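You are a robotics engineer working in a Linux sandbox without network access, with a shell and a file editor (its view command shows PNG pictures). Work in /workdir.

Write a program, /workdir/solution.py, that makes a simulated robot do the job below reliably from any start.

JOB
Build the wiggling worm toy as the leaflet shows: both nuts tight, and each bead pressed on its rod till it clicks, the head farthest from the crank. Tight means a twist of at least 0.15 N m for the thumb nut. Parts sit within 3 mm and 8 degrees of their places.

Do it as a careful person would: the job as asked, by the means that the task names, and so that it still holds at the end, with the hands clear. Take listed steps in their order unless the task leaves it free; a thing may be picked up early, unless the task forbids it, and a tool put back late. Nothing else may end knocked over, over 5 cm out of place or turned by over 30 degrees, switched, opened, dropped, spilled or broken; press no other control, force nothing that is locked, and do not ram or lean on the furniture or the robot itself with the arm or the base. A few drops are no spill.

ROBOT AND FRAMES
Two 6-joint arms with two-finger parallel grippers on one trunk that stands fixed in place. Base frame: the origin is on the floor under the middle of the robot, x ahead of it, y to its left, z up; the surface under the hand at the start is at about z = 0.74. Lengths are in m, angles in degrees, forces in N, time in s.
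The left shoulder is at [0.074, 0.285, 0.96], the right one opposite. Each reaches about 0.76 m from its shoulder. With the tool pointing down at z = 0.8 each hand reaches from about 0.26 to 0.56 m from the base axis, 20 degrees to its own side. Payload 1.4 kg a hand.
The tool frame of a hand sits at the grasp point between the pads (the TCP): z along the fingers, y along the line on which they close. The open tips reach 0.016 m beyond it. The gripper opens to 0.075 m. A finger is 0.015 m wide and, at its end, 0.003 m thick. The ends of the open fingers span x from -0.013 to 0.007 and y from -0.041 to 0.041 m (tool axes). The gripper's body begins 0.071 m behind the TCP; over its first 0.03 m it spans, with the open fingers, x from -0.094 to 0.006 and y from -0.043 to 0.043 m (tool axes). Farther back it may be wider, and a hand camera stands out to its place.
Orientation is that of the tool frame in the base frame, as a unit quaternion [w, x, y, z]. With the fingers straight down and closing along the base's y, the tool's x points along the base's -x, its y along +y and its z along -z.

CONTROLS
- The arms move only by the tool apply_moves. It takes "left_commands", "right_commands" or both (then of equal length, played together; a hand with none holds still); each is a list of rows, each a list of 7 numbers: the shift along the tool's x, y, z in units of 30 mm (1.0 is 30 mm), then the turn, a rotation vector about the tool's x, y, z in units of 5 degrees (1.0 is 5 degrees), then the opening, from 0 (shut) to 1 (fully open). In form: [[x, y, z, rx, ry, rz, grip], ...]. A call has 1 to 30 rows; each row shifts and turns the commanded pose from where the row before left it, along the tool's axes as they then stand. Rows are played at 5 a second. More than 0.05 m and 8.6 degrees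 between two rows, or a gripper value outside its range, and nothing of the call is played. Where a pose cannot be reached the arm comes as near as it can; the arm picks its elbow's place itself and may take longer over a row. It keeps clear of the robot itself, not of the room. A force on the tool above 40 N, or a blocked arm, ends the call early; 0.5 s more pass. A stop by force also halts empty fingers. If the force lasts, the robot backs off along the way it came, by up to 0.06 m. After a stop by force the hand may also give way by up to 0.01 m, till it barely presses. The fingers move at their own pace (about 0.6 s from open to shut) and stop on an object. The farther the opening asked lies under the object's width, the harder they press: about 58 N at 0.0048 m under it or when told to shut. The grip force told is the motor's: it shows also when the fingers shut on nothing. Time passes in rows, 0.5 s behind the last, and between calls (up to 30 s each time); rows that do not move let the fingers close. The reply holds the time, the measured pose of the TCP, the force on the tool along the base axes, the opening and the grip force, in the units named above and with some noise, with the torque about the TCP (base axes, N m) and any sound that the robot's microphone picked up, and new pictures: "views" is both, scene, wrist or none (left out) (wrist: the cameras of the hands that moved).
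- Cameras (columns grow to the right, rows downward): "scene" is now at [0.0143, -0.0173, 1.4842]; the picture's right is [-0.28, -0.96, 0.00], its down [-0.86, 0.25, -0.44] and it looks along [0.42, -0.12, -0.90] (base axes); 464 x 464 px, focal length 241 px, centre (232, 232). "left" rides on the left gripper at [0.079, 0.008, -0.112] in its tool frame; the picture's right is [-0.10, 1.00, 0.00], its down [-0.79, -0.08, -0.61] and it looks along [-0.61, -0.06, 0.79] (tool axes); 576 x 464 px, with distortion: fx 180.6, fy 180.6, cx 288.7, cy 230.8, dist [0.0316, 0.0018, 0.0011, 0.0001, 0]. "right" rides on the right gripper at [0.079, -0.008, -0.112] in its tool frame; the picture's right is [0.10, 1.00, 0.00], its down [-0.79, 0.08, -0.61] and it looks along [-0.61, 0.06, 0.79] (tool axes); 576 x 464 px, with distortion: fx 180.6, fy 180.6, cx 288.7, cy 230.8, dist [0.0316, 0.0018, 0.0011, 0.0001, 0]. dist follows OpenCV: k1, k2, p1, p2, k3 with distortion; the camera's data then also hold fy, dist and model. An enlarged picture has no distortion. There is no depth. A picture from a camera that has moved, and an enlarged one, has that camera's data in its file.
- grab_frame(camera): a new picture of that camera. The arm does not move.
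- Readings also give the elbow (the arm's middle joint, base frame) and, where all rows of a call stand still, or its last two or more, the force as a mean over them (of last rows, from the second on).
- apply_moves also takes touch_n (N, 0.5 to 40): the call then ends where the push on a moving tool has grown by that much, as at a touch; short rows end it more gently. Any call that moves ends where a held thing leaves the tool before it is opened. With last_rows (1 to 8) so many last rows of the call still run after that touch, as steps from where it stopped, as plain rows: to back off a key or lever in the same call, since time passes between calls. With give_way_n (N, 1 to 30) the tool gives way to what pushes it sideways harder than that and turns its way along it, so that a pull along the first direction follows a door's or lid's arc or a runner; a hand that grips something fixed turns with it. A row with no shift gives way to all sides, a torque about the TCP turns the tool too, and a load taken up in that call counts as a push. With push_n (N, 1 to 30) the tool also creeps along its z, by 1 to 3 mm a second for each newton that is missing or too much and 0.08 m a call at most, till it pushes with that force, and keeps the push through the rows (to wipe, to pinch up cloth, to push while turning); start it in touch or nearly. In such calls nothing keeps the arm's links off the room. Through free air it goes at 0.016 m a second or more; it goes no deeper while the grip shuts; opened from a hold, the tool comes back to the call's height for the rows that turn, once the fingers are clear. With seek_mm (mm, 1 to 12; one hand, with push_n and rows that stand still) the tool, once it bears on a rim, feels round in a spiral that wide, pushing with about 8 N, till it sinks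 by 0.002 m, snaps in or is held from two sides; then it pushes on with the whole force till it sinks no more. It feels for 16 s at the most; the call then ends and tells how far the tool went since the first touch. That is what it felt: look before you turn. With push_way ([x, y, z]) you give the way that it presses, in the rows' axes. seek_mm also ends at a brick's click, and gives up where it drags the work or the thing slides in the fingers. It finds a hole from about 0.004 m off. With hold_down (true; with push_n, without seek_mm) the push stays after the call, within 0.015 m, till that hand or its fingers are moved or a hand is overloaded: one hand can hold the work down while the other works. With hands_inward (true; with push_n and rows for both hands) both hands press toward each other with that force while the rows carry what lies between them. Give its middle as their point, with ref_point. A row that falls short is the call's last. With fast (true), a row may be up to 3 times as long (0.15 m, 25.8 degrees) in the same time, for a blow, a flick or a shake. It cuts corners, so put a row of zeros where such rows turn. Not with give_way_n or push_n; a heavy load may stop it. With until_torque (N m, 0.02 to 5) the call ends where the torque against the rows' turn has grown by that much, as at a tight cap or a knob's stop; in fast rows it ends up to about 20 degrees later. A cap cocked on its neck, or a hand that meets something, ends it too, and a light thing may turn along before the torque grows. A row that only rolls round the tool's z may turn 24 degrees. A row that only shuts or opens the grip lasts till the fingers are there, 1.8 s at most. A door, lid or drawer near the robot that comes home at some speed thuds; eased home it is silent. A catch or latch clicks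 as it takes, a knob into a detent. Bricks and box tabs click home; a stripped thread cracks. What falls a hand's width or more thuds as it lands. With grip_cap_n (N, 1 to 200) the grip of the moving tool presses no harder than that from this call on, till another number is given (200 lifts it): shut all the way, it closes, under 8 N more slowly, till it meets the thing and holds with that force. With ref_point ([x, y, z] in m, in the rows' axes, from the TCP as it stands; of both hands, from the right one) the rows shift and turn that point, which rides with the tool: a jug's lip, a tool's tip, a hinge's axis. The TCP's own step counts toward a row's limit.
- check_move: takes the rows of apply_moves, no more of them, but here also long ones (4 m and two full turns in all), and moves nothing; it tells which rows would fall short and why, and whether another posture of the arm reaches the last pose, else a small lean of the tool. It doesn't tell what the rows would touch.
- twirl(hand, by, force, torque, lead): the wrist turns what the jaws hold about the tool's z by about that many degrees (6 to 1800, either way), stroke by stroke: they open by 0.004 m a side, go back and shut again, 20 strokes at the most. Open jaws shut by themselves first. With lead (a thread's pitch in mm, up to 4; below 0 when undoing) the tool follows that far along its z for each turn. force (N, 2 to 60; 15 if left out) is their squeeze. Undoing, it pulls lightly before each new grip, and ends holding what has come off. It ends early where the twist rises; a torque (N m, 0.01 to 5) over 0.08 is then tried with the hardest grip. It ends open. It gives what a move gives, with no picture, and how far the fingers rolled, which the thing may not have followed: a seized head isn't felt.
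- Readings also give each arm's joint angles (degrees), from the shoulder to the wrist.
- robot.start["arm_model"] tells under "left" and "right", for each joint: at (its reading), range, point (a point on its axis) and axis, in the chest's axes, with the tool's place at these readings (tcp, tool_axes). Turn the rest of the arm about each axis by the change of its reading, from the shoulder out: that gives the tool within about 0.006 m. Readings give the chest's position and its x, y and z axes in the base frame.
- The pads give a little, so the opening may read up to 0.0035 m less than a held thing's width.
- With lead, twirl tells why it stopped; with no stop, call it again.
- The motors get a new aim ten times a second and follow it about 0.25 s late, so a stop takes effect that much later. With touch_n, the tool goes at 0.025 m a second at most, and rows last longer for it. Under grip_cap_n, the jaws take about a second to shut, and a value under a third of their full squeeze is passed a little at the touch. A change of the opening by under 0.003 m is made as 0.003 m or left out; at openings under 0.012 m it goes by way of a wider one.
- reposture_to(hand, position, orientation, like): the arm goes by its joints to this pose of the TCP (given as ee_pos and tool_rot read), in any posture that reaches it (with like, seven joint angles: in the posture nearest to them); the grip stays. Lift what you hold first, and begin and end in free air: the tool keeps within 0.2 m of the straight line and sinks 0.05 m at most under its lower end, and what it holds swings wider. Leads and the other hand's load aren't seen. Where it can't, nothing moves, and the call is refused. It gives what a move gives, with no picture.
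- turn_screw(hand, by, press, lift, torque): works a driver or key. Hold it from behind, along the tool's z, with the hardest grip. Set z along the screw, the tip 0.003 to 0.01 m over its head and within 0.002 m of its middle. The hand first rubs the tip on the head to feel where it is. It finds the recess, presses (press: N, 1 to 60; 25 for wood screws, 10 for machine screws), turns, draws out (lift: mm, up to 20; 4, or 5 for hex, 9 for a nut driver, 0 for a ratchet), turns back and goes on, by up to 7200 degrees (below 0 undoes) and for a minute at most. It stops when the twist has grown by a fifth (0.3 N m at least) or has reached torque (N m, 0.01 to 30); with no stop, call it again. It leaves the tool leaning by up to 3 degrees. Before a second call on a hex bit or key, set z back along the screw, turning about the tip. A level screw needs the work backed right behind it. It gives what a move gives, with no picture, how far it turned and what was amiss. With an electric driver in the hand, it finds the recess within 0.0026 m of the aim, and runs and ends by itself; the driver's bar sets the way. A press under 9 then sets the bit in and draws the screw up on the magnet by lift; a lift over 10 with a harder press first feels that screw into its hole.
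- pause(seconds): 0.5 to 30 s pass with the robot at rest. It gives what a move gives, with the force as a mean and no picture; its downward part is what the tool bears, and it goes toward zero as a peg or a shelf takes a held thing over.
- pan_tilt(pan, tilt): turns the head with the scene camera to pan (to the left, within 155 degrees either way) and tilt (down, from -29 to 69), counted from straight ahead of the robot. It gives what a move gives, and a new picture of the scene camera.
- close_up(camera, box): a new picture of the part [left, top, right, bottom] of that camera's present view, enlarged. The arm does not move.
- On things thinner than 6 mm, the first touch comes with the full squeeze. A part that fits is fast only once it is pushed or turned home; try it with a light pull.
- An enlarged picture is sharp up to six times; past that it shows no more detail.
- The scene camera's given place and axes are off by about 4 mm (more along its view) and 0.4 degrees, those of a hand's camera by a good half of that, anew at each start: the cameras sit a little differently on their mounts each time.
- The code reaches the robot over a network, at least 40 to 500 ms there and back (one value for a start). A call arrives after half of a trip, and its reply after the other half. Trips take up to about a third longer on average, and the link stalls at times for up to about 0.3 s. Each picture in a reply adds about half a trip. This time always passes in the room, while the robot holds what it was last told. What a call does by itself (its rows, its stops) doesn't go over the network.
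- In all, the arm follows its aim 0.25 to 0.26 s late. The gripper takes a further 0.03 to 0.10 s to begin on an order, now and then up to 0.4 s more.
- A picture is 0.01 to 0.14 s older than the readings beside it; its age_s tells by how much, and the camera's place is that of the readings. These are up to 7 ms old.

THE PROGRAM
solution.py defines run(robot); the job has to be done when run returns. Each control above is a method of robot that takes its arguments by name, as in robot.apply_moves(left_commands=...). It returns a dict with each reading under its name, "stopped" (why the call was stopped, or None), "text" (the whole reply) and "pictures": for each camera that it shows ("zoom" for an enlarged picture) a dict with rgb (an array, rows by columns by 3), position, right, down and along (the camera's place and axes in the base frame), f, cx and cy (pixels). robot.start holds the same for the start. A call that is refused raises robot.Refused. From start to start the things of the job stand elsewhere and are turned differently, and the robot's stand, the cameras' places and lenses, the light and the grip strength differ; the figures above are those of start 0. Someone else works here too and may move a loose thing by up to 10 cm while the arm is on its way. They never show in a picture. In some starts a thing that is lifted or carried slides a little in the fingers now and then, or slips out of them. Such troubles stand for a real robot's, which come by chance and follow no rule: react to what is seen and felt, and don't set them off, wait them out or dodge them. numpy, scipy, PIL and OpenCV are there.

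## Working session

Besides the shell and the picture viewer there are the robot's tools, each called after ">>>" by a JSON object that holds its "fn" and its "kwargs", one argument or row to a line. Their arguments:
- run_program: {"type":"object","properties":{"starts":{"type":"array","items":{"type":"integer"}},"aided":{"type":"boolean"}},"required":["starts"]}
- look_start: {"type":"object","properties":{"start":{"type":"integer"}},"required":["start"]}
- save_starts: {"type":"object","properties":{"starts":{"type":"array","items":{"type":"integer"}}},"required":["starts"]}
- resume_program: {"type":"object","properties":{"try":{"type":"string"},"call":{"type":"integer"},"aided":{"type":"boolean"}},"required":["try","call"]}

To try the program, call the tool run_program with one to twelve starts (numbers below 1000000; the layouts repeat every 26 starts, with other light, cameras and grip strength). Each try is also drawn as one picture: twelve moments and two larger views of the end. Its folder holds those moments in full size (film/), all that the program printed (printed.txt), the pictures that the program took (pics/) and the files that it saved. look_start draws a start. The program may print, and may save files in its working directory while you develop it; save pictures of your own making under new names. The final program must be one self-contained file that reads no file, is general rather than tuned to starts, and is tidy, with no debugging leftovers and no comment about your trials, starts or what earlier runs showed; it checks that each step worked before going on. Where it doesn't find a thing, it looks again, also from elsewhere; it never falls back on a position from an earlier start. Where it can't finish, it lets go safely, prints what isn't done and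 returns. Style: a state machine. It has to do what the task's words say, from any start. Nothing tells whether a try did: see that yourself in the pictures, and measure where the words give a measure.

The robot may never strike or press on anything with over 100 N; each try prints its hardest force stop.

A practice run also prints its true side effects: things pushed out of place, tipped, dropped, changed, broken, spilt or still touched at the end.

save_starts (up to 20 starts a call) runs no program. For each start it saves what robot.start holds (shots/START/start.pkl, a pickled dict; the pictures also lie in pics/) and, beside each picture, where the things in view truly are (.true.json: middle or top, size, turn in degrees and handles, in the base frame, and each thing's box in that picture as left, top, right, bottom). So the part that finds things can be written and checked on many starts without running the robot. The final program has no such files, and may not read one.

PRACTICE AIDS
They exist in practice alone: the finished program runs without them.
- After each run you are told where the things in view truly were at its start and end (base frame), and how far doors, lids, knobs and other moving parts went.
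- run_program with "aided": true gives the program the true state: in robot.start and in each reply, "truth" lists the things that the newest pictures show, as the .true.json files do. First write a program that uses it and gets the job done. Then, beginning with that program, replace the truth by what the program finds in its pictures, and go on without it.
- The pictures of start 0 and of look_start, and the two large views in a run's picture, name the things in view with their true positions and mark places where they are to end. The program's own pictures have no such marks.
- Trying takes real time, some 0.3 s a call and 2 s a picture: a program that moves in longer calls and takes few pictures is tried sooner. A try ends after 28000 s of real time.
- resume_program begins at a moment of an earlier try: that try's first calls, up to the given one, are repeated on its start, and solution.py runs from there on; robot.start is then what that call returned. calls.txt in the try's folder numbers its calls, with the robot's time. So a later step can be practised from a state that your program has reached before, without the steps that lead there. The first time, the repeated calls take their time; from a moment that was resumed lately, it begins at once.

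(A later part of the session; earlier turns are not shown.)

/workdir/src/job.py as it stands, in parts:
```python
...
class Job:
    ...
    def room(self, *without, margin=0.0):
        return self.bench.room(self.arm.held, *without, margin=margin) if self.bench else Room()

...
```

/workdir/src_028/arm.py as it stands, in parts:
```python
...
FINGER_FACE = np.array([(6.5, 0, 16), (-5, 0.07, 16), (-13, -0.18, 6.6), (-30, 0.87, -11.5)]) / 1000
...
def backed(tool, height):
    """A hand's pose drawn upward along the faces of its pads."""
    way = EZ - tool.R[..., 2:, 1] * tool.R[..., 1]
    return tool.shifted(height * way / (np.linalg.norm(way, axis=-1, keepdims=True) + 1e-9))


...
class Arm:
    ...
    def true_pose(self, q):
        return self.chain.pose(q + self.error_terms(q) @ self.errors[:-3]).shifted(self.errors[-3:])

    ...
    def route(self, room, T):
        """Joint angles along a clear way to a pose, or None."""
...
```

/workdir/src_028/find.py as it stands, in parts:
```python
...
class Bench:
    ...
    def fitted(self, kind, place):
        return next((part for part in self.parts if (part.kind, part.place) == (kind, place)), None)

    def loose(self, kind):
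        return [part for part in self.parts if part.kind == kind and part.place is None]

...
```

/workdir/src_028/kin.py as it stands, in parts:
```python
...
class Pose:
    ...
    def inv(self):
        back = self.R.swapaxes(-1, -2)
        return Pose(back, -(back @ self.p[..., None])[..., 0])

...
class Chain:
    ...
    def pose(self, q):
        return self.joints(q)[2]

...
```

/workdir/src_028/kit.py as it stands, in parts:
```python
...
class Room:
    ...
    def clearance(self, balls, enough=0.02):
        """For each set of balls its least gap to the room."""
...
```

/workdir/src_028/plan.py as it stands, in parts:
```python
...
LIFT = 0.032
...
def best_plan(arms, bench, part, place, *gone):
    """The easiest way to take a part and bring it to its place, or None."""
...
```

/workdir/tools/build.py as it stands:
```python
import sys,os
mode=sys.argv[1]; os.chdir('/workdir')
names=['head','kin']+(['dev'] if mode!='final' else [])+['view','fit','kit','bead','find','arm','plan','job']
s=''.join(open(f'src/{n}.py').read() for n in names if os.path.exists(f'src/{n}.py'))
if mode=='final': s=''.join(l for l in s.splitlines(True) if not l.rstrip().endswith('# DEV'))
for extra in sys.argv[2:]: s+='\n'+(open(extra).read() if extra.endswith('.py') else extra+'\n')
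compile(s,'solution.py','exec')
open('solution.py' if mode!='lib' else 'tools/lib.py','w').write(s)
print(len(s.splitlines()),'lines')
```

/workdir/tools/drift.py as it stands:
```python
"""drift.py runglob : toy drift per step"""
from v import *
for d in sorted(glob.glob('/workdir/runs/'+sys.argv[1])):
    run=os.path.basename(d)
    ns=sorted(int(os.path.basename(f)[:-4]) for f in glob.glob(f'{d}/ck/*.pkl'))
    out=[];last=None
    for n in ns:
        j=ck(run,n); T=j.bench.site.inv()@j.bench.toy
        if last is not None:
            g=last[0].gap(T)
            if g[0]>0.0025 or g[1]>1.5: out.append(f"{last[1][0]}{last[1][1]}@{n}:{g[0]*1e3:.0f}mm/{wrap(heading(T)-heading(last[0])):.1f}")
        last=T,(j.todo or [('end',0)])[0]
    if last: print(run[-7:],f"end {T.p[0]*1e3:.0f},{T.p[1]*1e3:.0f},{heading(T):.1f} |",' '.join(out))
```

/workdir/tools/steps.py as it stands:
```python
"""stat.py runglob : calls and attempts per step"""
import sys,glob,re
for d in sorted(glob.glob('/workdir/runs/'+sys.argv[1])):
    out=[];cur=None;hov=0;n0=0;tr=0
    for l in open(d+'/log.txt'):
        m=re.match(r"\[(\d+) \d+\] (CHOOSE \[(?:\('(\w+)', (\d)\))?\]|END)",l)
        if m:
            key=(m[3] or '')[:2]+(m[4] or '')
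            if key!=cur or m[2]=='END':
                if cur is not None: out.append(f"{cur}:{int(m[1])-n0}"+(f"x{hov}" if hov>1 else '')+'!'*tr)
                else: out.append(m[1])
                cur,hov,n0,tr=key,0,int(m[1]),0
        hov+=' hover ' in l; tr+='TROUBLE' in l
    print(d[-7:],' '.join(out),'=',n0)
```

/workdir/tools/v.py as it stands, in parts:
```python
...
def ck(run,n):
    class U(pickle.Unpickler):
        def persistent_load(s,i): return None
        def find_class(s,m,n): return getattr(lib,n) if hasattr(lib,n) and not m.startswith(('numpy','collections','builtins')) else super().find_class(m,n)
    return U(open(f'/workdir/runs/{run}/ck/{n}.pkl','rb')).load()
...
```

```bash
cd /workdir; cat tools/v.py; cat tools/l1; cat src/dev.py
```

```text
import sys,glob,pickle
sys.path.insert(0,'/workdir/tools')
from lib import *
from d import mont,draw
def views(run,pat):
    f=sorted(glob.glob(f'/workdir/runs/{run}/dbg/*{pat}*.pkl'))[0]
    V,extra=pickle.load(open(f,'rb')); out=[]
    for v in V:
        im=cv2.imdecode(v['jpg'],1)[...,::-1].copy()
        w=View(dict(rgb=im,f=v['f'],cx=v['c'][0]+.5,cy=v['c'][1]+.5,right=v['R'][:,0],down=v['R'][:,1],along=v['R'][:,2],position=v['p']))
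        w.blocked=np.unpackbits(v['blocked'])[:w.h*w.w].reshape(w.h,w.w).astype(np.float32); out.append(w)
    return out,{k:Pose(*v) if isinstance(v,tuple) else v for k,v in extra.items()}
from d import load
import json
SITES=pickle.load(open('/workdir/tools/sites.pkl','rb'))
def survey(s):
    out=[]
    for d in load(f'007_start{s}'):
        if d['tag'] in('finger',''): continue
        v=View(d); v.pose=Pose(*d['pose']); v.tag=d['tag']; out.append(v)
    return out
def truth(s):
    T={}
    for f in glob.glob(f'/workdir/shots/{s}/pics/*.true.json'):
        J=json.load(open(f)); J=J if isinstance(J,list) else J.get('things',J)
        for t in J: T[t['name'],tuple(t['centre'])]=t
    return list(T.values())
def fake_arms():
    A=[]
    for side in('left','right'):
        a=Arm.__new__(Arm); a.side=side; a.chain=Chain(side); a.errors=np.zeros(19); a.q=vec(0,10,100,60,90,0); a.mount=Pose(None,(.079,0,-.112)); A.append(a)
    return A
def describe(p):
    if not p: return '-'
    G=p.goal@p.in_hand.inv(); f=lambda T:np.degrees(np.arcsin(-T.R[2,0]))
    return f"{p.arm.side[0]}{p.cost:.1f}/{f(G):.0f}"+(f"l{np.degrees(np.arcsin(abs(p.tool.R[2,1]))):.0f}" if abs(p.tool.R[2,1])>.03 else '')
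import lib
def ck(run,n):
    class U(pickle.Unpickler):
        def persistent_load(s,i): return None
        def find_class(s,m,n): return getattr(lib,n) if hasattr(lib,n) and not m.startswith(('numpy','collections','builtins')) else super().find_class(m,n)
    return U(open(f'/workdir/runs/{run}/ck/{n}.pkl','rb')).load()
import os
def allviews(run,pat):
    out=[]
    for f in sorted(glob.glob(f'/workdir/runs/{run}/dbg/*{pat}*.pkl')):
        V,e=views(run,os.path.basename(f)[:-4]); V[0].c0=e['pose'].p; V[0].toy=e['toy']; out.append(V[0])
    return out
def bench_at(run,n):
    c=[int(os.path.basename(f)[:-4]) for f in glob.glob(f'/workdir/runs/{run}/ck/*.pkl')]
    return ck(run,max(k for k in c if k<=n)).bench
#!/bin/bash
# l1 run from to [exclude] : compact one-line log
/workdir/tools/lg $1 "${4:- look | miss | toy | hover|stroke left|placed|seen|in hand|twist|find}" ${5:-200} | awk -v a=$2 -v b=$3 '{n=substr($1,2)+0} n>=a&&n<=b' | sed 's/ sw .*//; s/^\[\([0-9]*\) [0-9]*\]/\1/; s/ hand out of reach, approached as far as the arm can//' | awk '{printf "%s; ", $0} END {print ""}'


import os, pickle, sys, time
np.set_printoptions(precision=2, suppress=True, linewidth=200, legacy="1.25")
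_LOG = {"f": None, "n": 0, "calls": 0, "t": 0.0, "truth": None}


def log(*a):
    a = [round(float(x), 3) if isinstance(x, (float, np.floating)) else x for x in a]
    print(f"[{_LOG['calls']} {_LOG['t']:.0f}]", *a, file=_LOG["f"] or sys.stdout, flush=True)


class Spy:
    def __init__(self, robot):
        self._r = robot
        _LOG["f"] = open("log.txt", "w")
        _LOG["truth"] = robot.start.get("truth")
        os.makedirs("dbg", exist_ok=True)

    def __getattr__(self, name):
        f = getattr(self._r, name)
        if name in ("start", "Refused"):
            return f

        def call(**kw):
            r = f(**kw)
            _LOG["calls"] += 1
            _LOG["t"] = r.get("t", _LOG["t"])
            if r.get("truth"):
                _LOG["truth"] = r["truth"]
            known = ("t:", "stops so far", "left_", "right_", "chest", "head pan", "left joints", "right joints")
            extra = [l for l in r["text"].splitlines() if not l.startswith(known)]
            if extra and name not in ("close_up", "pan_tilt", "grab_frame"):
                log("   TEXT", " | ".join(extra)[:400])
            return r
        return call


def dbg(tag, views, fit=None, pts=None, **extra):
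    """Saves views (with poses) for offline work."""
    views = views if isinstance(views, (list, tuple)) else [views]
    if _LOG["f"] is None:
        return
    out = []
    for v in views:
        marks = None
        if fit is not None and getattr(fit, "count", 0):
            k = 0
            for w, rows, found in fit.marks:
                if w is v:
                    marks = (found, fit.good[k:k + len(rows)])
                k += len(rows)
        out.append(dict(jpg=cv2.imencode(".jpg", v.rgb[..., ::-1], [cv2.IMWRITE_JPEG_QUALITY, 96, cv2.IMWRITE_JPEG_SAMPLING_FACTOR, cv2.IMWRITE_JPEG_SAMPLING_FACTOR_444])[1], f=v.f, c=v.c, R=v.pose.R, p=v.pose.p,
                        blocked=np.packbits(v.blocked > 0.5), marks=marks, pts=pts))
    extra = {k: (v.R, v.p) if isinstance(v, Pose) else v for k, v in extra.items()}
    pickle.dump((out, extra), open(f"dbg/{_LOG['calls']:04d}_{tag}.pkl", "wb"))


def truth_near(p):
    T = _LOG["truth"]
    if not T:
        return None
    t = min(T, key=lambda t: norm(np.array(t["centre"]) - p))
    return t["name"], (np.array(t["centre"]) - p) * 1e3, {k: v for k, v in t.items() if k in ("yaw", "tilt", "turn")}


def truth_now(arm, p):
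    if not _LOG["truth"]:
        return None
    return truth_near(p)[2]


RESUME, ONLY, STOP_AT = None, None, None


def _module():
    import types
    m = types.ModuleType(__name__)
    m.__dict__.update(globals())
    sys.modules[__name__] = m


def dev_hook(job, state):
    if state is State.CHOOSE:
        _module()

        class P(pickle.Pickler):
            def persistent_id(self, o):
                return "robot" if isinstance(o, Spy) else "refused" if o is job.troubles[2] else "big" if isinstance(o, np.ndarray) and o.size > 1e5 else None
        os.makedirs("ck", exist_ok=True)
        P(open(f"ck/{_LOG['calls']}.pkl", "wb")).dump(job)
        if job.todo and job.todo[0] == STOP_AT:
            state = State.GIVE_UP
    if os.path.exists("/workdir/STOP") or os.path.exists("STOP"):
        raise SystemExit
    log(state.name, job.todo[:1] if state is State.CHOOSE else "")
    return state


def dev_run(robot):
    robot = Spy(robot)
    if RESUME:
        _module()

        class U(pickle.Unpickler):
            def persistent_load(self, i):
                return robot if i == "robot" else robot.Refused if i == "refused" else None
        _LOG["calls"] = RESUME[1]
        job = U(open(f"/workdir/runs/{RESUME[0]}/ck/{RESUME[1]}.pkl", "rb")).load()
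    else:
        job = Job(robot)
    if ONLY:
        job.todo = [s for s in job.todo if ONLY(*s)]
    job.run(State.CHOOSE if RESUME else State.SURVEY)
    log("END", job.todo, "cpu", time.process_time())
    return True
```

```bash
cd /workdir; for s in 78 79 80 82 84 86 87 92 94 95 96 103; do echo "== $s: $(grep -c ' MAT ' runs/028_start$s/log.txt)"; grep ' MAT ' runs/028_start$s/log.txt | sed 's/ \+/ /g' | awk '{printf "%s:%.1f,%.1f,%.2f ", substr($1,2),$4,$5,$6} END {print ""}' | cut -c1-700; done; cat src/view.py | sed -n 120,190p
```

```text
== 78: 0

== 79: 1
43:3.5,0.3,-0.05 
== 80: 0

== 82: 1
49:1.2,-0.4,-0.05 
== 84: 0

== 86: 0

== 87: 0

== 92: 0

== 94: 0

== 95: 1
48:4.0,3.2,0.15 
== 96: 4
44:0.6,0.1,0.04 84:0.9,0.1,0.07 112:0.7,0.1,0.04 140:4.7,0.3,0.34 
== 103: 0

def tukey(r, limit):
    return np.clip(1 - (r / limit) ** 2, 0, None) ** 2


def fit_grid(views, mat, guess, spread=0.02, twist=8.0):
    """Pose of a camera from the mat's grid in its views, near a guess that is good to spread (m) and
    twist (degrees). Gives the pose and its information matrix (shift, turn), or None."""
    rays, planes, focal = [], [], []
    for view in views:
        uv, n, _ = grid_points(view)
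        d = np.c_[(uv - view.c) / view.f, np.ones(len(uv))]
        rays.append(d)
        planes.append(np.c_[n, -np.sum(n * d[:, :2], 1)])
        focal.append(np.full(len(uv), view.f))
    rays, planes, focal = np.vstack(rays), np.vstack(planes), np.concatenate(focal)
    start = mat.inv() @ guess
    R, p = start.R, start.p.copy()
    low = (rays @ R[2]) / np.linalg.norm(rays, axis=1) < -0.35
    rays, planes, focal = rays[low], planes[low], focal[low]
    if len(rays) < 80:
        return None
    planes = planes / np.linalg.norm(planes, axis=1, keepdims=True)
    index = np.arange(len(rays))
    for limit in (0.25, 0.18, 0.12, 0.08, 0.06, 0.05):
        n = planes @ R.T
        along = np.argmin(np.abs(n[:, :2]), 1)
        r, J = n[index, along], np.cross(n, np.eye(3)[along])
        if twist < 1.5:
            break
        w = tukey(r, limit) / 0.1 ** 2
        hold = np.radians(twist) ** -2
        R = rot(-np.linalg.solve(J.T @ (J * w[:, None]) + hold * np.eye(3),
                                 J.T @ (w * r) + hold * rotvec(R @ start.R.T))) @ R
    keep = np.abs(r) < 0.08
    rays, across, focal = rays[keep], 1 - along[keep], focal[keep]
    if min(np.sum(across == 0), np.sum(across == 1)) < 25:
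        return None
    index = np.arange(len(rays))
    d = rays @ R.T
    slope = -d[index, across] / d[:, 2]
    bins, found = 50, []
    offsets = wrap(-(np.arange(bins) + 0.5) * GRID / bins, GRID)
    kernel = np.fft.rfft(np.exp(-0.5 * (wrap(np.arange(bins), bins) / 1.2) ** 2))
    for dz in np.arange(-spread * 1.5, spread * 1.5 + 1e-9, min(p[2] / 150, spread / 2)):
        shift, score = vec(0, 0, dz), 0.0
        for k in (0, 1):
            phase = (p[k] + (p[2] + dz) * slope[across == k]) % GRID
            votes = np.fft.irfft(np.fft.rfft(np.histogram(phase, bins, (0, GRID))[0]) * kernel, bins)
            votes *= np.exp(-0.1 * (offsets / spread) ** 2)
            shift[k], score = offsets[np.argmax(votes)], score + votes.max()
        found.append((score * np.exp(-0.03 * (dz / spread) ** 2), shift))
    p = p + max(found, key=lambda f: f[0])[1]
    hold = np.diag([spread ** -2] * 3 + [np.radians(twist) ** -2] * 3)
    line = np.eye(3)[1 - across]
    for limit in (10, 7, 5, 3.5, 2.5, 1.5, 1.2, 1.0):
        d = rays @ R.T
        to = np.tile(-p, (len(d), 1))
        to[index, across] += GRID * np.round((p[across] - p[2] * d[index, across] / d[:, 2]) / GRID)
        n = np.cross(to, line)
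        gain = focal / np.linalg.norm((n @ R)[:, :2], axis=1)
        r = gain * np.sum(n * d, 1)
        J = gain[:, None] * np.c_[-np.cross(line, d), np.cross(d, n)]
        w = tukey(r, limit)
        info = J.T @ (J * w[:, None])
        step = -np.linalg.solve(info + hold, J.T @ (w * r) + hold @ np.r_[p - start.p, rotvec(R @ start.R.T)])
        p, R = p + step[:3], rot(step[3:]) @ R
    good = np.abs(r) < 0.8
    fit_grid.last = (len(r), good.mean(), np.std(r[good]), np.sum(good & (across == 0)), np.sum(good & (across == 1)))  # DEV
    if good.mean() < 0.5 or min(np.sum(good & (across == 0)), np.sum(good & (across == 1))) < 25:
        return None
    return mat @ Pose(R, p), info
```

```bash
cd /workdir; tools/l1 028_start103 55 200 ' look | miss | hover|stroke left|twist|find' 220; ls runs/028_start103; sed -n 70,80p runs/028_start103/calls.txt | cut -c1-300
```

```text
68 toy frame [0.21 0.34] -0.013 0.896 276; 69 in hand [0.05 -0.22 0.33] [0.56 -0.38 -0.16] -0.003 0.747 195 0.741; 69 RELEASE ; 73 toy frame [-0.12 0.03] -0.02 0.816 355; 73 seen card [0.1 0.27 -0.58] [0.14 -0.02 0.12] 0.83 225; 73 placed card 0 [0.22 0.23 -0.58] 0.137; 73 CHOOSE [('card', 0)]; 73 CHOOSE [('bar', 0)]; 73 APPROACH ; 73 plan right 1.195 at [-145.06 -0.44 9.26] [55. 26. 125. 7. 80. -37.] pitch [22. 0.38] ; 77 seen bar [2.28 -0.04 0.28] [-0.2 1.19 1.7] 0.152 53; 78 seen bar [-0.75 -1.21 0.28] [0.3 0.41 0.43] 0.16 25; 78 CHOOSE [('bar', 0)]; 78 SEARCH ; 87 missing []; 87 CHOOSE [('bar', 0)]; 87 APPROACH ; 87 plan right 1.2 at [-156.79 -1.98 9.17] [56. 25. 127. 7. 79. -37.] pitch [22. 0.24] ; 90 seen bar [-2.34 -0.43 -0.19] [-0. 1.03 -0.96] 0.879 348; 90 TAKE ; 94 seen bar [-3.6 0.31 -0.19] [-2.01 -0.72 -1.01] 0.115 23; 95 seen bar [1.42 0.24 0.27] [-0.46 1.06 -0.74] 0.204 29; 96 CHOOSE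 [('bar', 0)]; 96 SEARCH ; 105 missing []; 105 CHOOSE [('bar', 0)]; 105 APPROACH ; 105 plan left 1.22 at [-186.84 -2.71 9.2] [61. 28. 124. 9. 78. -34.] pitch [22. -0.11] ; 107 TEXT left: row 2 (row 2: the arm would meet the robot's body; short by 0.009 m and 2.0 degrees); 107 TROUBLE Hindered("the left arm can't get where it has to"); 107 RECOVER ; 110 toy frame [-89.95 -12.87] 7.704 0.504 193; 110 CHOOSE [('bar', 0)]; 110 APPROACH ; 110 plan left 2.032 at [-94.65 23.06 9.2] [66. 43. 96. 41. 90. -30.] pitch [-2. -0.11] ; 111 TEXT left: row 26 (row 26: the arm would meet the robot's body; short by 0.004 m and 0.0 degrees); 112 TEXT left: row 1 (row 1: the arm would meet the robot's body; short by 0.004 m and 0.0 degrees); 112 TROUBLE Hindered("the left arm can't get where it has to"); 112 RECOVER ; 114 toy frame [0.2 0.01] 0.014 0.571 225; 114 CHOOSE [('bar', 0)]; 114 APPROACH ; 114 plan right 2.306 at [-94.85 23.08 9.2] [64. 28. 122. 13. 85. -28.] pitch [16. 0.11] ; 117 seen bar [0.11 -0.27 0.46] [-0.15 0.79 0.] 0.86 264; 117 TAKE ; 121 seen bar [0.2 -0.05 -0.21] [-0.12 -0.41 -0.09] 0.844 119; 123 gripped 31.7 [0.17 0.43 0.26] 49.6; 126 in hand [-0.38 -0.21 0.] [0.42 0.05 -0.03] -0.001 0.874 243 0.878; 126 INSERT ; 129 toy frame [0.19 0.26] 0.098 0.582 177; 130 in hand [-0.35 0.05 0.42] [0.52 -0.03 -0.12] -0.002 0.888 374 0.891; 146 toy frame [-2.69 -0.36] -0.949 0.832 273; 147 in hand [-0.01 -0.02 0.03] [0.03 0.81 -0.06] -0.001 0.868 375 0.868; 155 toy frame [-0.08 -0.03] 0.037 0.855 248; 156 in hand [0.19 0.04 -0.23] [-0.2 0.19 0.06] 0.001 0.866 369 0.866; 156 RELEASE ; 160 toy frame [0.08 -0.02] -0.029 0.671 316; 160 seen bar [0.36 -0.84 0.19] [-0.01 -0.34 -0.15] 0.851 342; 160 placed bar 0 [0.19 -0.86 0.19] 0.343; 160 CHOOSE [('bar', 0)]; 160 CHOOSE [('nut', 0)]; 160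 APPROACH ; 161 plan left 1.625 at [-96.28 -172.73 7.11] [70. 54. 74. 22. 89. -8.] pitch [28. -0.87] ; 165 seen nut [-0.5 0.76 0.25] [0.61 1.37 0.9] 0.827 124; 165 CHOOSE [('nut', 0)]; 165 APPROACH ; 165 plan left 1.758 at [-96.69 -171.91 7.36] [70. 55. 74. 23. 88. -7.] pitch [28. 0.25] ; 168 seen nut [0.15 0.21 0.12] [0.01 0.03 -0.06] 0.926 126; 168 TAKE ; 174 gripped 24.2 [-0.65 -0.07 -0.67] 50.0; 177 in hand [0.23 -0.04 0.34] [0.18 0.57 -0.01] -0.054 0.853 87 0.863; 177 INSERT ; 180 toy bar [0.22 -0.87] -0.088 0.913 536; 181 in hand [-0.08 -0. 0.15] [0.17 0.35 0.33] -0.125 0.922 95 0.913; 187 toy bar [0.77 0.49] -0.047 0.905 477; 188 in hand [0.04 -0.01 -0.01] [0.09 0.22 0.23] 0.275 0.961 98 0.961; 188 RELEASE ; 192 toy bar [0.07 -0.01] -0.005 0.884 526; 193 seen nut [-0.66 0.39 -0.11] [0. 0. -0.03] 0.965 165; 193 placed nut 0 [-0.7 0.47 5.89] 0.0; 193 CHOOSE [('nut', 0)]; 193 SCREW ; 196 toy bar [-0.05 -0.01] 0.005 0.873 349; 197 seen nut [-0.5 -0.52 0.83] [0. 0. 0.02] 0.905 152; 197 placed nut 0 [-1.25 0. 6.72] 0.0; 
calls.txt
ck
dbg
film
film.png
log.txt
pics
printed.txt
solution.py
70 93.9 s apply_moves
71 95.5 s apply_moves
72 95.5 s close_up
73 95.7 s close_up
74 98.5 s apply_moves
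75 100.1 s apply_moves
76 100.2 s close_up
77 100.3 s close_up
78 100.6 s close_up
79 106.8 s apply_moves
80 106.9 s close_up
```

```bash
cd /workdir; tools/l1 028_start103 25 69 ' look | hover|stroke left|twist|find' 160; cat runs/028_start103/printed.txt | tail -20 | cut -c1-400; sed -n 88,98p runs/028_start103/calls.txt; ls runs/028_start103/pics | sed -n 1,200p | tr '\n' ' ' | cut -c1-1500
```

```text
27 fingers right [-0.96 0.3 -1.44] 0.647; 31 CHOOSE [('card', 0)]; 31 APPROACH ; 31 plan right 1.908 at [99.94 -0.16 2.97] [32. 63. 53. 50. 74. -60.] pitch [22. 0.] ; 34 seen card [0.15 -0.69 0.38] [-0.13 0.3 0.] 0.614 199; 34 TAKE ; 38 seen card [-0.04 0.21 -0.14] [-0.01 -0.09 0.01] 0.608 96; 40 gripped 2.9 [-1.26 -0.67 -3.81] 12.8; 44 in hand [-0.14 -0.1 0.49] [0.03 1.62 -0.3] -0.005 0.743 84 0.752; 44 INSERT ; 47 toy frame [-0.01 -0.03] 0.049 0.843 343; 48 in hand [-1.73 -0. -0.66] [-0.07 -1.81 0.12] 0.002 0.87 248 0.859; 54 miss [0.27 0.66 20.37] [0.56 0.66 19.42] entry 21.7; 56 miss [-0.63 0.53 18.99] [0.53 0.52 18.7] entry 21.7; 57 miss [0.34 -0.89 15.3] [0.25 -0.89 15.07] entry 21.7; 58 miss [0.19 -0.47 9.5] [0.1 -0.47 9.28] entry 21.7; 59 miss [0.09 -0.37 9.5] [0. -0.37 9.28] entry 21.7; 60 miss [0.06 -0.23 9.74] [-0.08 -0.23 9.2] entry 21.7; 61 miss [0.39 -0.29 9.42] [-0.13 -0.28 9.27] entry 21.7; 62 miss [0.16 -0.23 9.64] [0.02 -0.23 9.1] entry 21.7; 63 miss [0.52 -0.43 9.51] [0.04 -0.43 9.03] entry 21.7; 64 miss [0.85 -0.57 9.35] [0. -0.56 9.14] entry 21.7; 65 miss [0.59 -0.29 9.42] [0.07 -0.28 9.27] entry 21.7; 66 miss [0.08 0.87 1.35] [0.39 0.87 0.81] entry 21.7; 66 miss [0.08 0.87 1.35] [0.39 0.87 0.81] entry 21.7; 68 toy frame [0.21 0.34] -0.013 0.896 276; 69 in hand [0.05 -0.22 0.33] [0.56 -0.38 -0.16] -0.003 0.747 195 0.741; 69 miss [0.36 0.19 1.25] [0.63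 0.2 -0.51] entry 21.7; 69 RELEASE ; 
approach: the left arm can't get where it has to
approach: the left arm can't get where it has to
Not done: thumb nut 2, push rod 8, push rod 7, push rod 6, push rod 5, push rod 4, push rod 3, push rod 2, push rod 1, grey bead on rod 2, grey bead on rod 4, grey bead on rod 6, grey bead on rod 8, blue bead on rod 3, blue bead on rod 5, blue bead on rod 7, head on rod 1
88 114.4 s apply_moves
89 114.5 s close_up
90 114.7 s close_up
91 116.2 s apply_moves
92 117.2 s apply_moves
93 118.6 s apply_moves
94 118.7 s close_up
95 118.9 s close_up
96 120.2 s apply_moves
97 126.3 s apply_moves
98 126.3 s close_up
000_left.json 000_left.png 000_right.json 000_right.png 000_scene.json 000_scene.png 004_scene.json 004_scene.png 005_zoom.json 005_zoom.png 006_zoom.json 006_zoom.png 007_zoom.json 007_zoom.png 008_zoom.json 008_zoom.png 009_zoom.json 009_zoom.png 010_zoom.json 010_zoom.png 011_zoom.json 011_zoom.png 014_zoom.json 014_zoom.png 016_zoom.json 016_zoom.png 018_zoom.json 018_zoom.png 021_zoom.json 021_zoom.png 023_zoom.json 023_zoom.png 027_zoom.json 027_zoom.png 030_zoom.json 030_zoom.png 032_zoom.json 032_zoom.png 035_zoom.json 035_zoom.png 037_zoom.json 037_zoom.png 040_zoom.json 040_zoom.png 041_zoom.json 041_zoom.png 045_zoom.json 045_zoom.png 051_zoom.json 051_zoom.png 052_zoom.json 052_zoom.png 055_zoom.json 055_zoom.png 056_zoom.json 056_zoom.png 057_zoom.json 057_zoom.png 059_zoom.json 059_zoom.png 066_zoom.json 066_zoom.png 080_zoom.json 080_zoom.png 081_zoom.json 081_zoom.png 082_zoom.json 082_zoom.png 085_zoom.json 085_zoom.png 086_zoom.json 086_zoom.png 090_zoom.json 090_zoom.png 091_zoom.json 091_zoom.png 092_zoom.json 092_zoom.png 095_zoom.json 095_zoom.png 096_zoom.json 096_zoom.png 097_zoom.json 097_zoom.png 098_zoom.json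 098_zoom.png 099_zoom.json 099_zoom.png 100_zoom.json 100_zoom.png 101_zoom.json 101_zoom.png 102_zoom.json 102_zoom.png 105_zoom.json 105_zoom.png 106_zoom.json 106_zoom.png 110_zoom.json 110_zoom.png 111_zoom.json 111_zoom.png 115_zoom.json 115_zoom.png 116_zoom.json 116_zoom.png 117_zoom.json 117_zoom.png 118_zoom.json 118_zoom.png 119_zoom.
```

```bash
cd /workdir; ls runs/028_start103/dbg | sed -n 1,40p | tr '\n' ' '; cat tools/show.py | head -40
```

```text
0010_survey.pkl 0034_loose_card.pkl 0038_loose_card.pkl 0044_hand_card.pkl 0047_toy.pkl 0048_hand_card.pkl 0068_toy.pkl 0069_hand_card.pkl 0073_fitted_card.pkl 0073_toy.pkl 0077_loose_bar.pkl 0078_loose_bar.pkl 0087_search.pkl 0090_loose_bar.pkl 0094_loose_bar.pkl 0095_loose_bar.pkl 0105_search.pkl 0110_toy.pkl 0114_toy.pkl 0117_loose_bar.pkl 0121_loose_bar.pkl 0126_hand_bar.pkl 0129_toy.pkl 0130_hand_bar.pkl 0146_toy.pkl 0147_hand_bar.pkl 0155_toy.pkl 0156_hand_bar.pkl 0160_fitted_bar.pkl 0160_toy.pkl 0165_loose_nut.pkl 0168_loose_nut.pkl 0177_hand_nut.pkl 0180_toy.pkl 0181_hand_nut.pkl 0187_toy.pkl 0188_hand_nut.pkl 0192_toy.pkl 0193_fitted_nut.pkl 0196_toy.pkl """show.py run pattern... : montage of dbg views with fit marks"""
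import sys,glob,pickle,cv2,numpy as np
sys.path.insert(0,'/workdir/tools')
from d import mont
args=sys.argv[1:]; opt={a.split('=')[0]:float(a.split('=')[1]) for a in args if '=' in a}; args=[a for a in args if '=' not in a]
ims=[];labels=[]
for pat in args[1:]:
    for f in sorted(glob.glob(f'/workdir/runs/{args[0]}/dbg/*{pat}*.pkl')):
        V,extra=pickle.load(open(f,'rb'))
        if 'v' in opt: V=[V[int(opt['v'])]]
        for v in V:
            im=cv2.imdecode(v['jpg'],1)[...,::-1].copy()
            if v['marks'] is not None and opt.get('m',1):
                for p,g in zip(*v['marks']): cv2.circle(im,(int(p[0]*8),int(p[1]*8)),9,(0,255,255) if g else (255,0,255),-1,cv2.LINE_AA,3)
            if v['pts'] is not None and opt.get('m',1):
                c=(np.array(v['pts'])-v['p'])@v['R']; uv=v['f']*c[:,:2]/np.maximum(c[:,2:],1e-3)+v['c']
                for p in np.clip(uv,-1e4,1e4): cv2.circle(im,(int(p[0]*8),int(p[1]*8)),9,(255,255,255),-1,cv2.LINE_AA,3)
            ims.append(im[::-1,::-1] if im.shape[1]>500 else im); labels.append(f.split('/')[-3][-7:]+' '+f.split('/')[-1][:-4])
n=int(opt.get('n',12)); k=int(opt.get('k',0))
print(len(ims)); mont(ims[k:k+n],int(opt.get('c',3)),opt.get('s',.85),labels=labels[k:k+n])
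```

```bash
cd /workdir; python3 tools/show.py 028_start103 0073_toy 0078_loose 0095_loose 0110_toy c=4 s=0.75 m=0
```

```text
5
```

View /workdir/v/a.png

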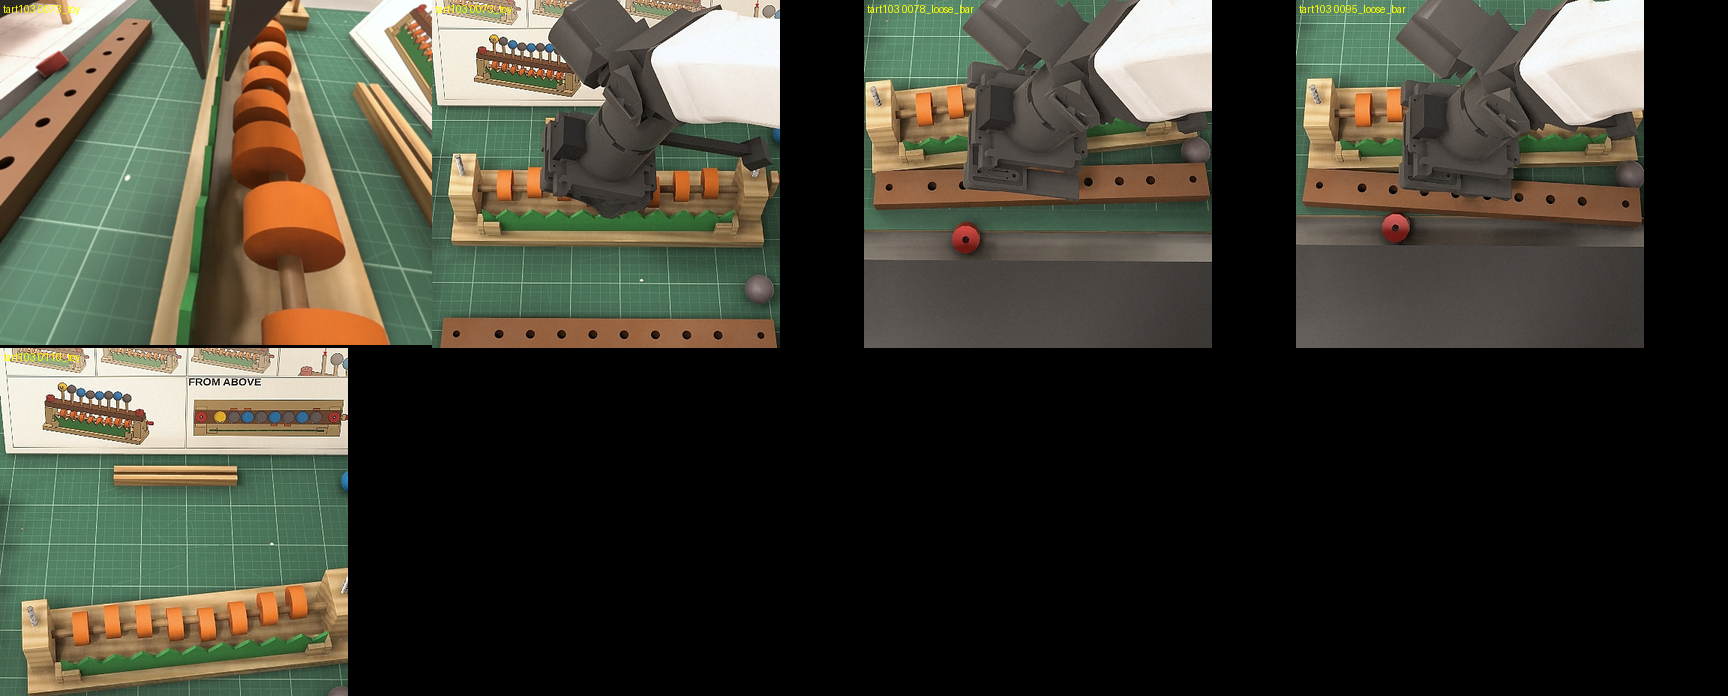

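```bash
cd /workdir; python3 tools/build.py lib; sed -n '/^class Part/,$p' src/kit.py; grep -n "BULK" src/kit.py | head; cd tools; cat > t.py <<'E'
from v import *
J=ck('028_start103',73); b=J.bench; arm=J.arms[1]
bar=b.loose('bar')[0]; p=best_plan(J.arms,b,bar,0)
arm.opening=0.058
way=arm.route(b.room(),backed(p.tool,LIFT))
T=arm.true_pose(np.vstack([arm.q,way]))
c=arm.clearance(b.room(),T,0.058); c2=arm.clearance(b.room(),T,0.011)
for t,x,y in zip(T,c,c2):
    tips=b.toy.inv()@(t@FINGER_FACE)
    print(b.toy.inv()@t.p*1e3, round(tips[:,2].min()*1e3,1), round(x*1e3,1), round(y*1e3,1))
print(arm.width, b.toy.inv()@b.fitted('card',0).pose.p)
E
python3 t.py
```

```text
2467 lines
class Part:
    """A part, where it was last seen, and the place on the toy that it has been fitted to."""

    def __init__(self, kind, pose, place=None):
        self.kind, self.pose, self.place = kind, pose, place
        self.maybe_tipped, self.bad_grips = kind in BEADS, []

    def balls(self):
        """Balls (x, y, z, radius) that stand for the part, in its own axes."""
        middle, half, radius = BULK[self.kind]
        steps = [np.linspace(-h, h, 2 + int(h / 0.006)) if h else [0.0] for h in half]
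        points = np.stack(np.meshgrid(*steps), -1).reshape(-1, 3) + middle
        return np.c_[points, np.full(len(points), radius)]


def moved_balls(pose, balls):
    middles = pose @ balls[:, :3]
    return np.concatenate([middles, np.broadcast_to(balls[:, 3:], middles[..., :1].shape)], -1)


class Room:
    """What a hand must keep clear of, by a margin: boxes (pose, low corner, high corner) and parts."""

    def __init__(self, boxes=(), parts=(), margin=0.0):
        self.margin = margin
        boxes = [(Pose(), *box) for box in TRUNK] + list(boxes)
        self.solids = [(pose.R, pose @ ((lo + hi) / 2), (hi - lo) / 2, 0.0) for pose, lo, hi in boxes]
        self.solids += [(part.pose.R, part.pose @ BULK[part.kind][0], *BULK[part.kind][1:]) for part in parts]

    def clearance(self, balls, enough=0.02):
        """For each set of balls its least gap to the room."""
        def gaps(points, R, middle, half, radius):
            d = np.abs(R.T @ points.reshape(-1, 3).T - (middle @ R)[:, None]) - half[:, None]
            outside = np.sqrt(np.sum(np.maximum(d, 0) ** 2, 0))
            return (outside + np.minimum(d.max(0), 0) - radius).reshape(points.shape[:-1])

        points, radii = balls[..., :3], balls[..., 3] + self.margin
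        least = np.full(len(balls), enough)
        low, high = points.min(0, initial=9), points.max(0, initial=-9)
        middles, spreads = (low + high) / 2, np.linalg.norm(high - low, axis=1) / 2 + radii.max(0, initial=0)
        for solid in self.solids:
            near = gaps(middles, *solid) < spreads + enough
            if near.any():
                least = np.minimum(least, (gaps(points[:, near], *solid) - radii[:, near]).min(1))
        return least
128:BULK = {
144:        middle, half, radius = BULK[self.kind]
162:        self.solids += [(part.pose.R, part.pose @ BULK[part.kind][0], *BULK[part.kind][1:]) for part in parts]
[-33.67  -5.49  75.09] 57.8 -5.5 3.9
[-39.13  -4.37  73.93] 56.7 -5.2 0.8
[-54.51  -1.79  70.64] 53.4 2.6 12.4
[-76.94   0.43  65.84] 48.6 10.5 20.0
[-101.95    0.77   60.45] 43.2 20.0 20.0
[-124.43   -0.84   55.54] 38.3 20.0 20.0
[-139.88   -3.02   52.13] 34.9 20.0 17.0
[-145.33   -4.     50.91] 33.6 20.0 15.8
0.0108 [-0.03  0.    0.01]
```

```bash
cd /workdir; python3 tools/steps.py '028_start80' | cut -c1-600; n=$(grep -n TROUBLE runs/028_start80/log.txt | head -1 | sed 's/.*\[\([0-9]*\) .*/\1/'); echo $n; tools/l1 028_start80 $((n-45)) $((n+22)) ' hover|stroke left|twist|find' 130
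```

```text
start80 31 ca0:29 ba0:39 nu0:171 nu1:223 ro7:33 ro6:33 ro5:34 ro4:29 ro3:111!!!!! = 733
648
603 look left [0.2 0.17 0.13] [-0.1 0. 0.12] [496. 1. 0.1 44. 452.]; 604 in hand [0.22 -0.35 0.26] [-0. 0.67 0.03] -1.307 0.848 84 0.847; 604 INSERT ; 607 look left [0.97 0.95 -0.56] [0.13 -0.04 0.01] [1168. 1. 0.09 565. 603.]; 607 toy bar [-0.06 -0.11] 0.002 0.749 349; 608 in hand [0.6 0.27 -1.05] [0.08 -0.77 -0.67] 0.808 0.831 118 0.817; 610 look left [0.4 0.28 -0.22] [0.08 -0.07 0.05] [1238. 1. 0.08 613. 625.]; 612 miss [-0.32 -0.66 30.18] entry 35.151; 613 miss [0.63 0.37 14.57] entry 35.151; 614 miss [0.34 0.89 -0.05] entry 35.151; 614 miss [0.34 0.89 -0.05] entry 35.151; 616 look left [-0.52 -0.38 -0.27] [0.08 -0.01 -0.14] [1068. 1. 0.04 498. 570.]; 616 toy bar [-0.05 0.09] 0.006 0.678 287; 617 in hand [-0.33 -0.02 0.35] [0.08 -0.29 -0.68] 0.319 0.875 42 0.872; 617 miss [0.15 -0.77 0.11] entry 35.151; 617 RELEASE ; 621 look left [0.09 0.16 -0.75] [0.08 0.02 -0.03] [1252. 1. 0.08 618. 634.]; 621 toy bar [0.12 -0.05] -0.009 0.702 314; 622 seen rod [0.65 -0.17 0.02] [0.53 1.9 -0.04] 0.77 94; 622 placed rod 4 [0.54 -0.09 0.02] 1.969; 622 CHOOSE [('rod', 4)]; 622 CHOOSE [('rod', 3)]; 622 APPROACH ; 622 plan left 0.386 at [12.99 212.16 42.5] [20. 26. 111. 12. 92. 7.] pitch [28. -0.16] ; 624 look left [-0.14 -1.11 0.8] [-0.32 0.04 -0.13] [957. 1. 0.15 313. 642.]; 625 seen rod [0.93 0.28 0.02] [-0.4 0.19 0.] 0.75 81; 625 TAKE ; 628 look left [0.1 -0.3 0.52] [-0.16 -0.02 -0.1] [737. 1. 0.09 153. 584.]; 630 gripped 6.7 [0.91 0.01 -1.05] 54.4; 632 look left [0.26 0.82 -0.09] [-0.18 0.1 0.11] [847. 1. 0.15 230. 617.]; 633 in hand [-0.39 -0.33 -0.17] [0.02 0.03 -0.2] -0.858 0.701 68 0.688; 633 INSERT ; 636 look left [0.63 0.81 -0.33] [0.12 -0.05 0.] [1212. 1. 0.08 632. 580.];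 636 toy bar [-0.04 -0.06] -0.002 0.695 358; 637 in hand [0.43 0.25 -0.55] [0.04 -0.16 -0.33] 0.36 0.81 115 0.817; 639 look left [0.01 -0.07 -0.23] [0.06 -0.05 0.02] [1226. 1. 0.08 646. 580.]; 640 miss [0.77 0.19 34.66] entry 38.0; 641 miss [0.42 -0.19 24.86] entry 38.0; 642 miss [0.36 -0.17 -0.17] entry 38.0; 642 miss [0.36 -0.17 -0.17] entry 38.0; 644 look left [0.1 0.22 0.13] [0.05 -0.02 -0.06] [1063. 1. 0.03 457. 606.]; 644 toy bar [-0. 0.04] 0.004 0.689 337; 645 in hand [-0.25 0.04 0.15] [0.01 -0.37 -0.08] -0.192 0.632 24 0.707; 645 miss [6.85 -4.28 1.51] entry 38.0; 648 look left [-4.16 -1.72 -1.83] [0.32 0.39 -0.2] [1534. 1. 0.08 814. 720.]; 648 toy bar [-4.13 -1.91] -0.149 0.273 131; 648 TROUBLE Hindered("the toy isn't seen where it was"); 648 RECOVER ; 648 SET_DOWN ; 651 look left [0.71 0.41 1.01] [-0.35 -0.01 0.12] [899. 0.99 0.17 283. 608.]; 652 in hand [0.27 -0.18 0.23] [0.26 1.49 -1.34] -0.707 0.697 69 0.716; 654 look left [0.2 0.55 -0.08] [-0.13 0.08 0.11] [871. 1. 0.19 264. 607.]; 655 down [0.99 -0.26 20.46]; 657 look left [0.1 0.13 -0.03] [-0.05 0.02 -0.03] [913. 1. 0.19 267. 645.]; 658 down [3.96 -1.07 9.76]; 660 look left [1.57 -0.83 -0.93] [-0.27 -0.15 -0.23] [823. 0.99 0.1 245. 568.]; 661 down [3.2 -1.8 10.66]; 663 look left [0.58 -0.74 0.35] [-0.17 -0.07 -0.12] [952. 1. 0.19 310. 642.]; 664 down [1.82 -0.65 19.76]; 667 look left [0.71 -0.28 0.41] [-0.22 -0.06 -0.06] [879. 1. 0.19 276. 603.]; 668 down [3.4 -1.27 9.97]; 668 TROUBLE Hindered("the part can't be set down"); 668 RECOVER ; 668 SET_DOWN ; 670 look left [2.05 -0.03 -0.72] [-0.27 -0.18 -0.12] [867. 0.99 0.17 263. 596.]; 
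```

```bash
cd /workdir; sed -n '/^class Fit/,/^def likeliest/p' src/fit.py | head -90; python3 tools/show.py 028_start80 0645_hand 0648_toy c=5 s=0.7
```

```text
class Fit:
    """Fits the numbers x of a shape to edges in views. shape(x, view) gives its outline and which rows
    face the camera, sight(x, view, points) which of them nothing hides. x stays within about sigma of
    its first value. The search narrows over reaches (m)."""

    def __init__(self, views, shape, x, sigma, reaches, colour=None, sight=None):
        first, sigma = np.array(x, float), np.asarray(sigma, float)
        self.x = first.copy()
        masks = [colour(v).astype(np.float32) if colour else None for v in views]
        for reach in reaches:
            J, r, limit, self.marks, expected = [], [], [], [], 0
            for view, mask in zip(views, masks):
                outline, seen = shape(self.x, view)
                seen = seen & view.inside(view.project(outline[:, :3]), 4)
                if sight:
                    seen &= sight(self.x, view, outline[:, :3])
                if not seen.any():
                    continue
                expected += seen.sum()
                found, n, ok = find_edges(view, outline[seen], reach, mask)
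                rows, found, n = np.nonzero(seen)[0][ok], found[ok], n[ok]
                uv = view.project(outline[rows, :3])
                moved = [view.project(shape(self.x + d, view)[0][rows, :3]) for d in 1e-6 * np.eye(len(first))]
                J.append(np.stack([np.sum((m - uv) * n, 1) for m in moved], 1) / 1e-6)
                r.append(np.sum((uv - found) * n, 1))
                limit.append(np.clip(reach * view.scale(outline[rows, :3]), 1.6, 70.0))
                self.marks.append((view, rows, found))
            self.share, self.count, self.error = 0.0, 0, sigma
            if not sum(map(len, r)):
                return
            J, r, limit, step = np.vstack(J), np.concatenate(r), np.concatenate(limit), np.zeros(len(first))
            for k in (1.5, 1.0, 0.8, 0.6, 0.5, 0.5):
                w = tukey(r + J @ step, k * limit) / (0.5 * limit) ** 2
                info = J.T @ (J * w[:, None]) + np.diag(sigma ** -2)
                step = -np.linalg.solve(info, J.T @ (w * r) + (self.x - first) / sigma ** 2)
            self.x = self.x + step
            self.good = np.abs(r + J @ step) < 0.5 * limit
            self.count = int(self.good.sum())
            self.share = self.count / expected
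            self.error = np.sqrt(np.diag(np.linalg.inv(info)))


def edge_distances(view, mask):
    """For each of six directions, how many pixels it is to an edge that runs that way along a mask."""
    tone = cv2.GaussianBlur(np.sqrt(view.img + 4), (0, 0), 0.7)
    gx, gy = (cv2.Sobel(tone, -1, *k, scale=25) for k in ((1, 0), (0, 1)))
    edges = (cv2.Canny(gx.astype(np.int16), gy.astype(np.int16), 20, 40, L2gradient=True) > 0) & grow(mask, 3)
    way = 90 + np.degrees(np.arctan2(np.sum(2 * gx * gy, 2), np.sum(gx * gx - gy * gy, 2))) / 2
    return np.array([cv2.distanceTransform(np.uint8(~edges | (np.abs(wrap(way - a, 180)) > 25)), cv2.DIST_L2, 3)
                     for a in range(0, 180, 30)])


def likeliest(views, outlines, masks, at, bounds, reach):
5
```

View /workdir/v/a.png

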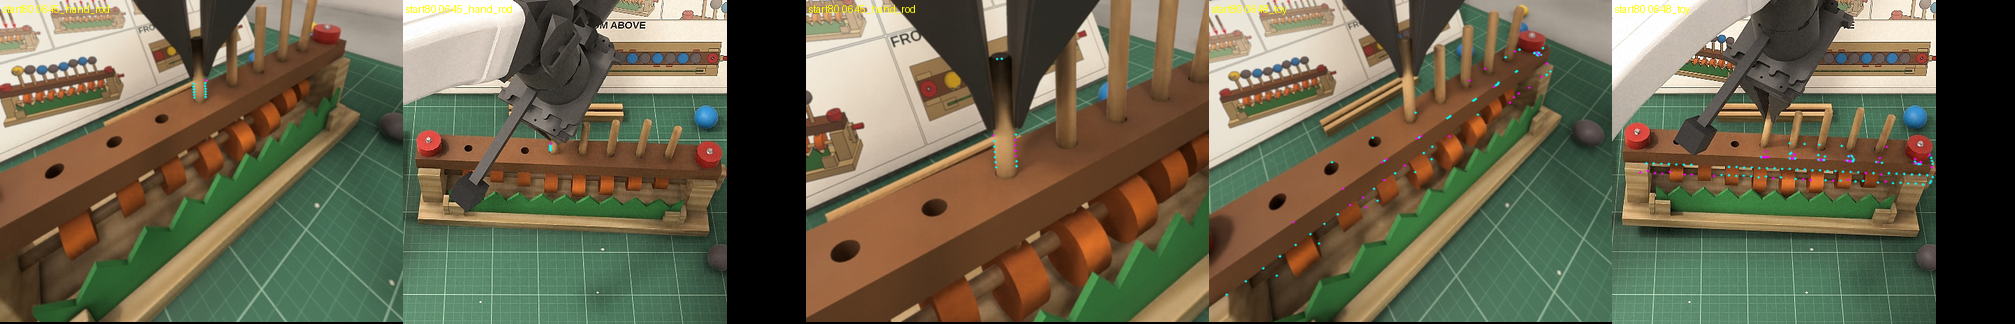

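```bash
cd /workdir; python3 tools/steps.py '028_start94' | cut -c1-600; n=$(grep -n TROUBLE runs/028_start94/log.txt | head -1 | sed 's/.*\[\([0-9]*\) .*/\1/'); echo $n; tools/l1 028_start94 $((n-25)) $((n+22)) ' look | hover|stroke left|twist|find' 170; cd tools; python3 drift.py '028_start*' | cut -c1-420
```

```text
start94 31 ca0:35 ba0:29 nu0:187x2 nu1:167 ro7:30 ro6:32 ro5:34 ro4:31 ro3:35 ro2:29 ro1:30 ro0:31 gr1:48 gr3:54 gr5:57 gr7:55 bl2:51 bl4:51 bl6:49 he0:62!!!!! = 1128
1116
1091 hole 0.279; 1091 marks [0.01 -2.01 2.39] 0.425 17; 1094 hole 0.012; 1098 hole 0.043; 1101 hole 0.503; 1101 marks [-0.04 -1.3 -1.42] 0.425 17; 1101 tilt 60.834 unseen 49 height 13.106 ('head bead', array([-2.82, -3.61, -0.5]), {'yaw': -117.0, 'tilt': 80}); 1101 CHOOSE [('head', 0)]; 1101 APPROACH ; 1101 plan right 2.576 at [-37.36 -292.04 13.5] [9. 17. 143. -8. 94. 8.] pitch [28. 0.] (array([-155. , -190. , 12.5]), 5); 1104 seen head [-1.26 -0.83 0.] [0. 0. 0.] 0.875 126; 1104 hole 0.296; 1104 marks [-0.13 -2.02 -0.02] 0.525 21; 1104 TAKE ; 1111 gripped 26.9 [0.19 -0.13 0.53] 52.9; 1114 in hand [-0.37 -0. 0.11] -0.538 0.685 63 0.717; 1114 SET_DOWN ; 1115 TEXT the right forearm leant on something, up to 24 N; 1116 TEXT the right forearm leant on something, up to 40 N | hardest press of base, trunk or arm so far: 39 N | stopped in row 6 (right hand): the arm was blocked ; 1116 TROUBLE Hindered("the right arm can't get where it has to"); 1116 RECOVER ; 1116 SET_DOWN ; 1117 TEXT the right forearm leant on something, up to 23 N | hardest press of base, trunk or arm so far: 39 N; 1118 TEXT the right forearm leant on something, up to 39 N | hardest press of base, trunk or arm so far: 39 N | stopped in row 7 (right hand): the arm was blocked ; 1118 TROUBLE Hindered("the right arm can't get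 where it has to"); 1118 RECOVER ; 1118 SET_DOWN ; 1119 TEXT the right forearm leant on something, up to 25 N | hardest press of base, trunk or arm so far: 39 N | stopped in row 7 (right hand): the arm was blocked ; 1120 TEXT the right forearm leant on something, up to 18 N | hardest press of base, trunk or arm so far: 39 N; 1120 TROUBLE Hindered("the right arm can't get where it has to"); 1120 RECOVER ; 1120 SET_DOWN ; 1121 TEXT the right forearm leant on something, up to 31 N | hardest press of base, trunk or arm so far: 39 N | stopped in row 7 (right hand): the arm was blocked ; 1122 TEXT the right forearm leant on something, up to 16 N | hardest press of base, trunk or arm so far: 39 N; 1122 TROUBLE Hindered("the right arm can't get where it has to"); 1122 RECOVER ; 1122 SET_DOWN ; 1123 TEXT the right forearm leant on something, up to 28 N | hardest press of base, trunk or arm so far: 39 N | stopped in row 7 (right hand): the arm was blocked ; 1124 TEXT the right forearm leant on something, up to 16 N | hardest press of base, trunk or arm so far: 39 N; 1124 TROUBLE Hindered("the right arm can't get where it has to"); 1124 RECOVER ; 1124 GIVE_UP ; 1125 TEXT the right forearm leant on something, up to 28 N | hardest press of base, trunk or arm so far: 39 N | stopped in row 7 (right hand): the arm was blocked ; 1126 TEXT the right forearm leant on something, up to 4 N | hardest press of base, trunk or arm so far: 39 N; 1127 TEXT hardest press of base, trunk or arm so far: 39 N; 1128 TEXT hardest press of base, trunk or arm so far: 39 N; 1128 END [('head', 0)] cpu 114.777; 
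tart103 end -95,-12,7.9 | bar0@110:91mm/7.7 bar0@160:3mm/-0.8 nut0@332:4mm/1.1
start78 end -8,2,-0.8 | nut0@278:6mm/0.9 nut1@459:4mm/-1.8
start79 end 0,30,-8.0 | card0@43:3mm/-0.0 nut0@276:18mm/-7.0 nut1@306:15mm/1.4 nut1@441:4mm/-2.5
start80 end -13,7,-2.7 | nut0@270:13mm/-1.0 nut1@493:4mm/-1.7
start82 end -15,5,-0.6 | nut0@272:16mm/-0.7
start84 end -2,5,1.2 | nut0@281:6mm/1.2
start86 end -10,-1,-2.6 | nut0@297:5mm/-0.0 nut1@463:7mm/-2.5
start87 end 3,3,3.9 | bar0@125:3mm/0.8 nut0@321:9mm/0.6 nut1@486:4mm/-1.4 grey5@1030:12mm/3.9
start92 end -8,3,-1.6 | nut0@276:5mm/0.9 nut1@496:5mm/-2.2
start94 end -5,2,1.3 | nut0@282:7mm/1.5
start95 end 1,-1,0.5 | 
start96 end -16,-3,-5.2 | card0@200:3mm/1.3 nut0@398:8mm/-0.6 nut0@416:4mm/-1.3 nut0@466:10mm/-3.4
```

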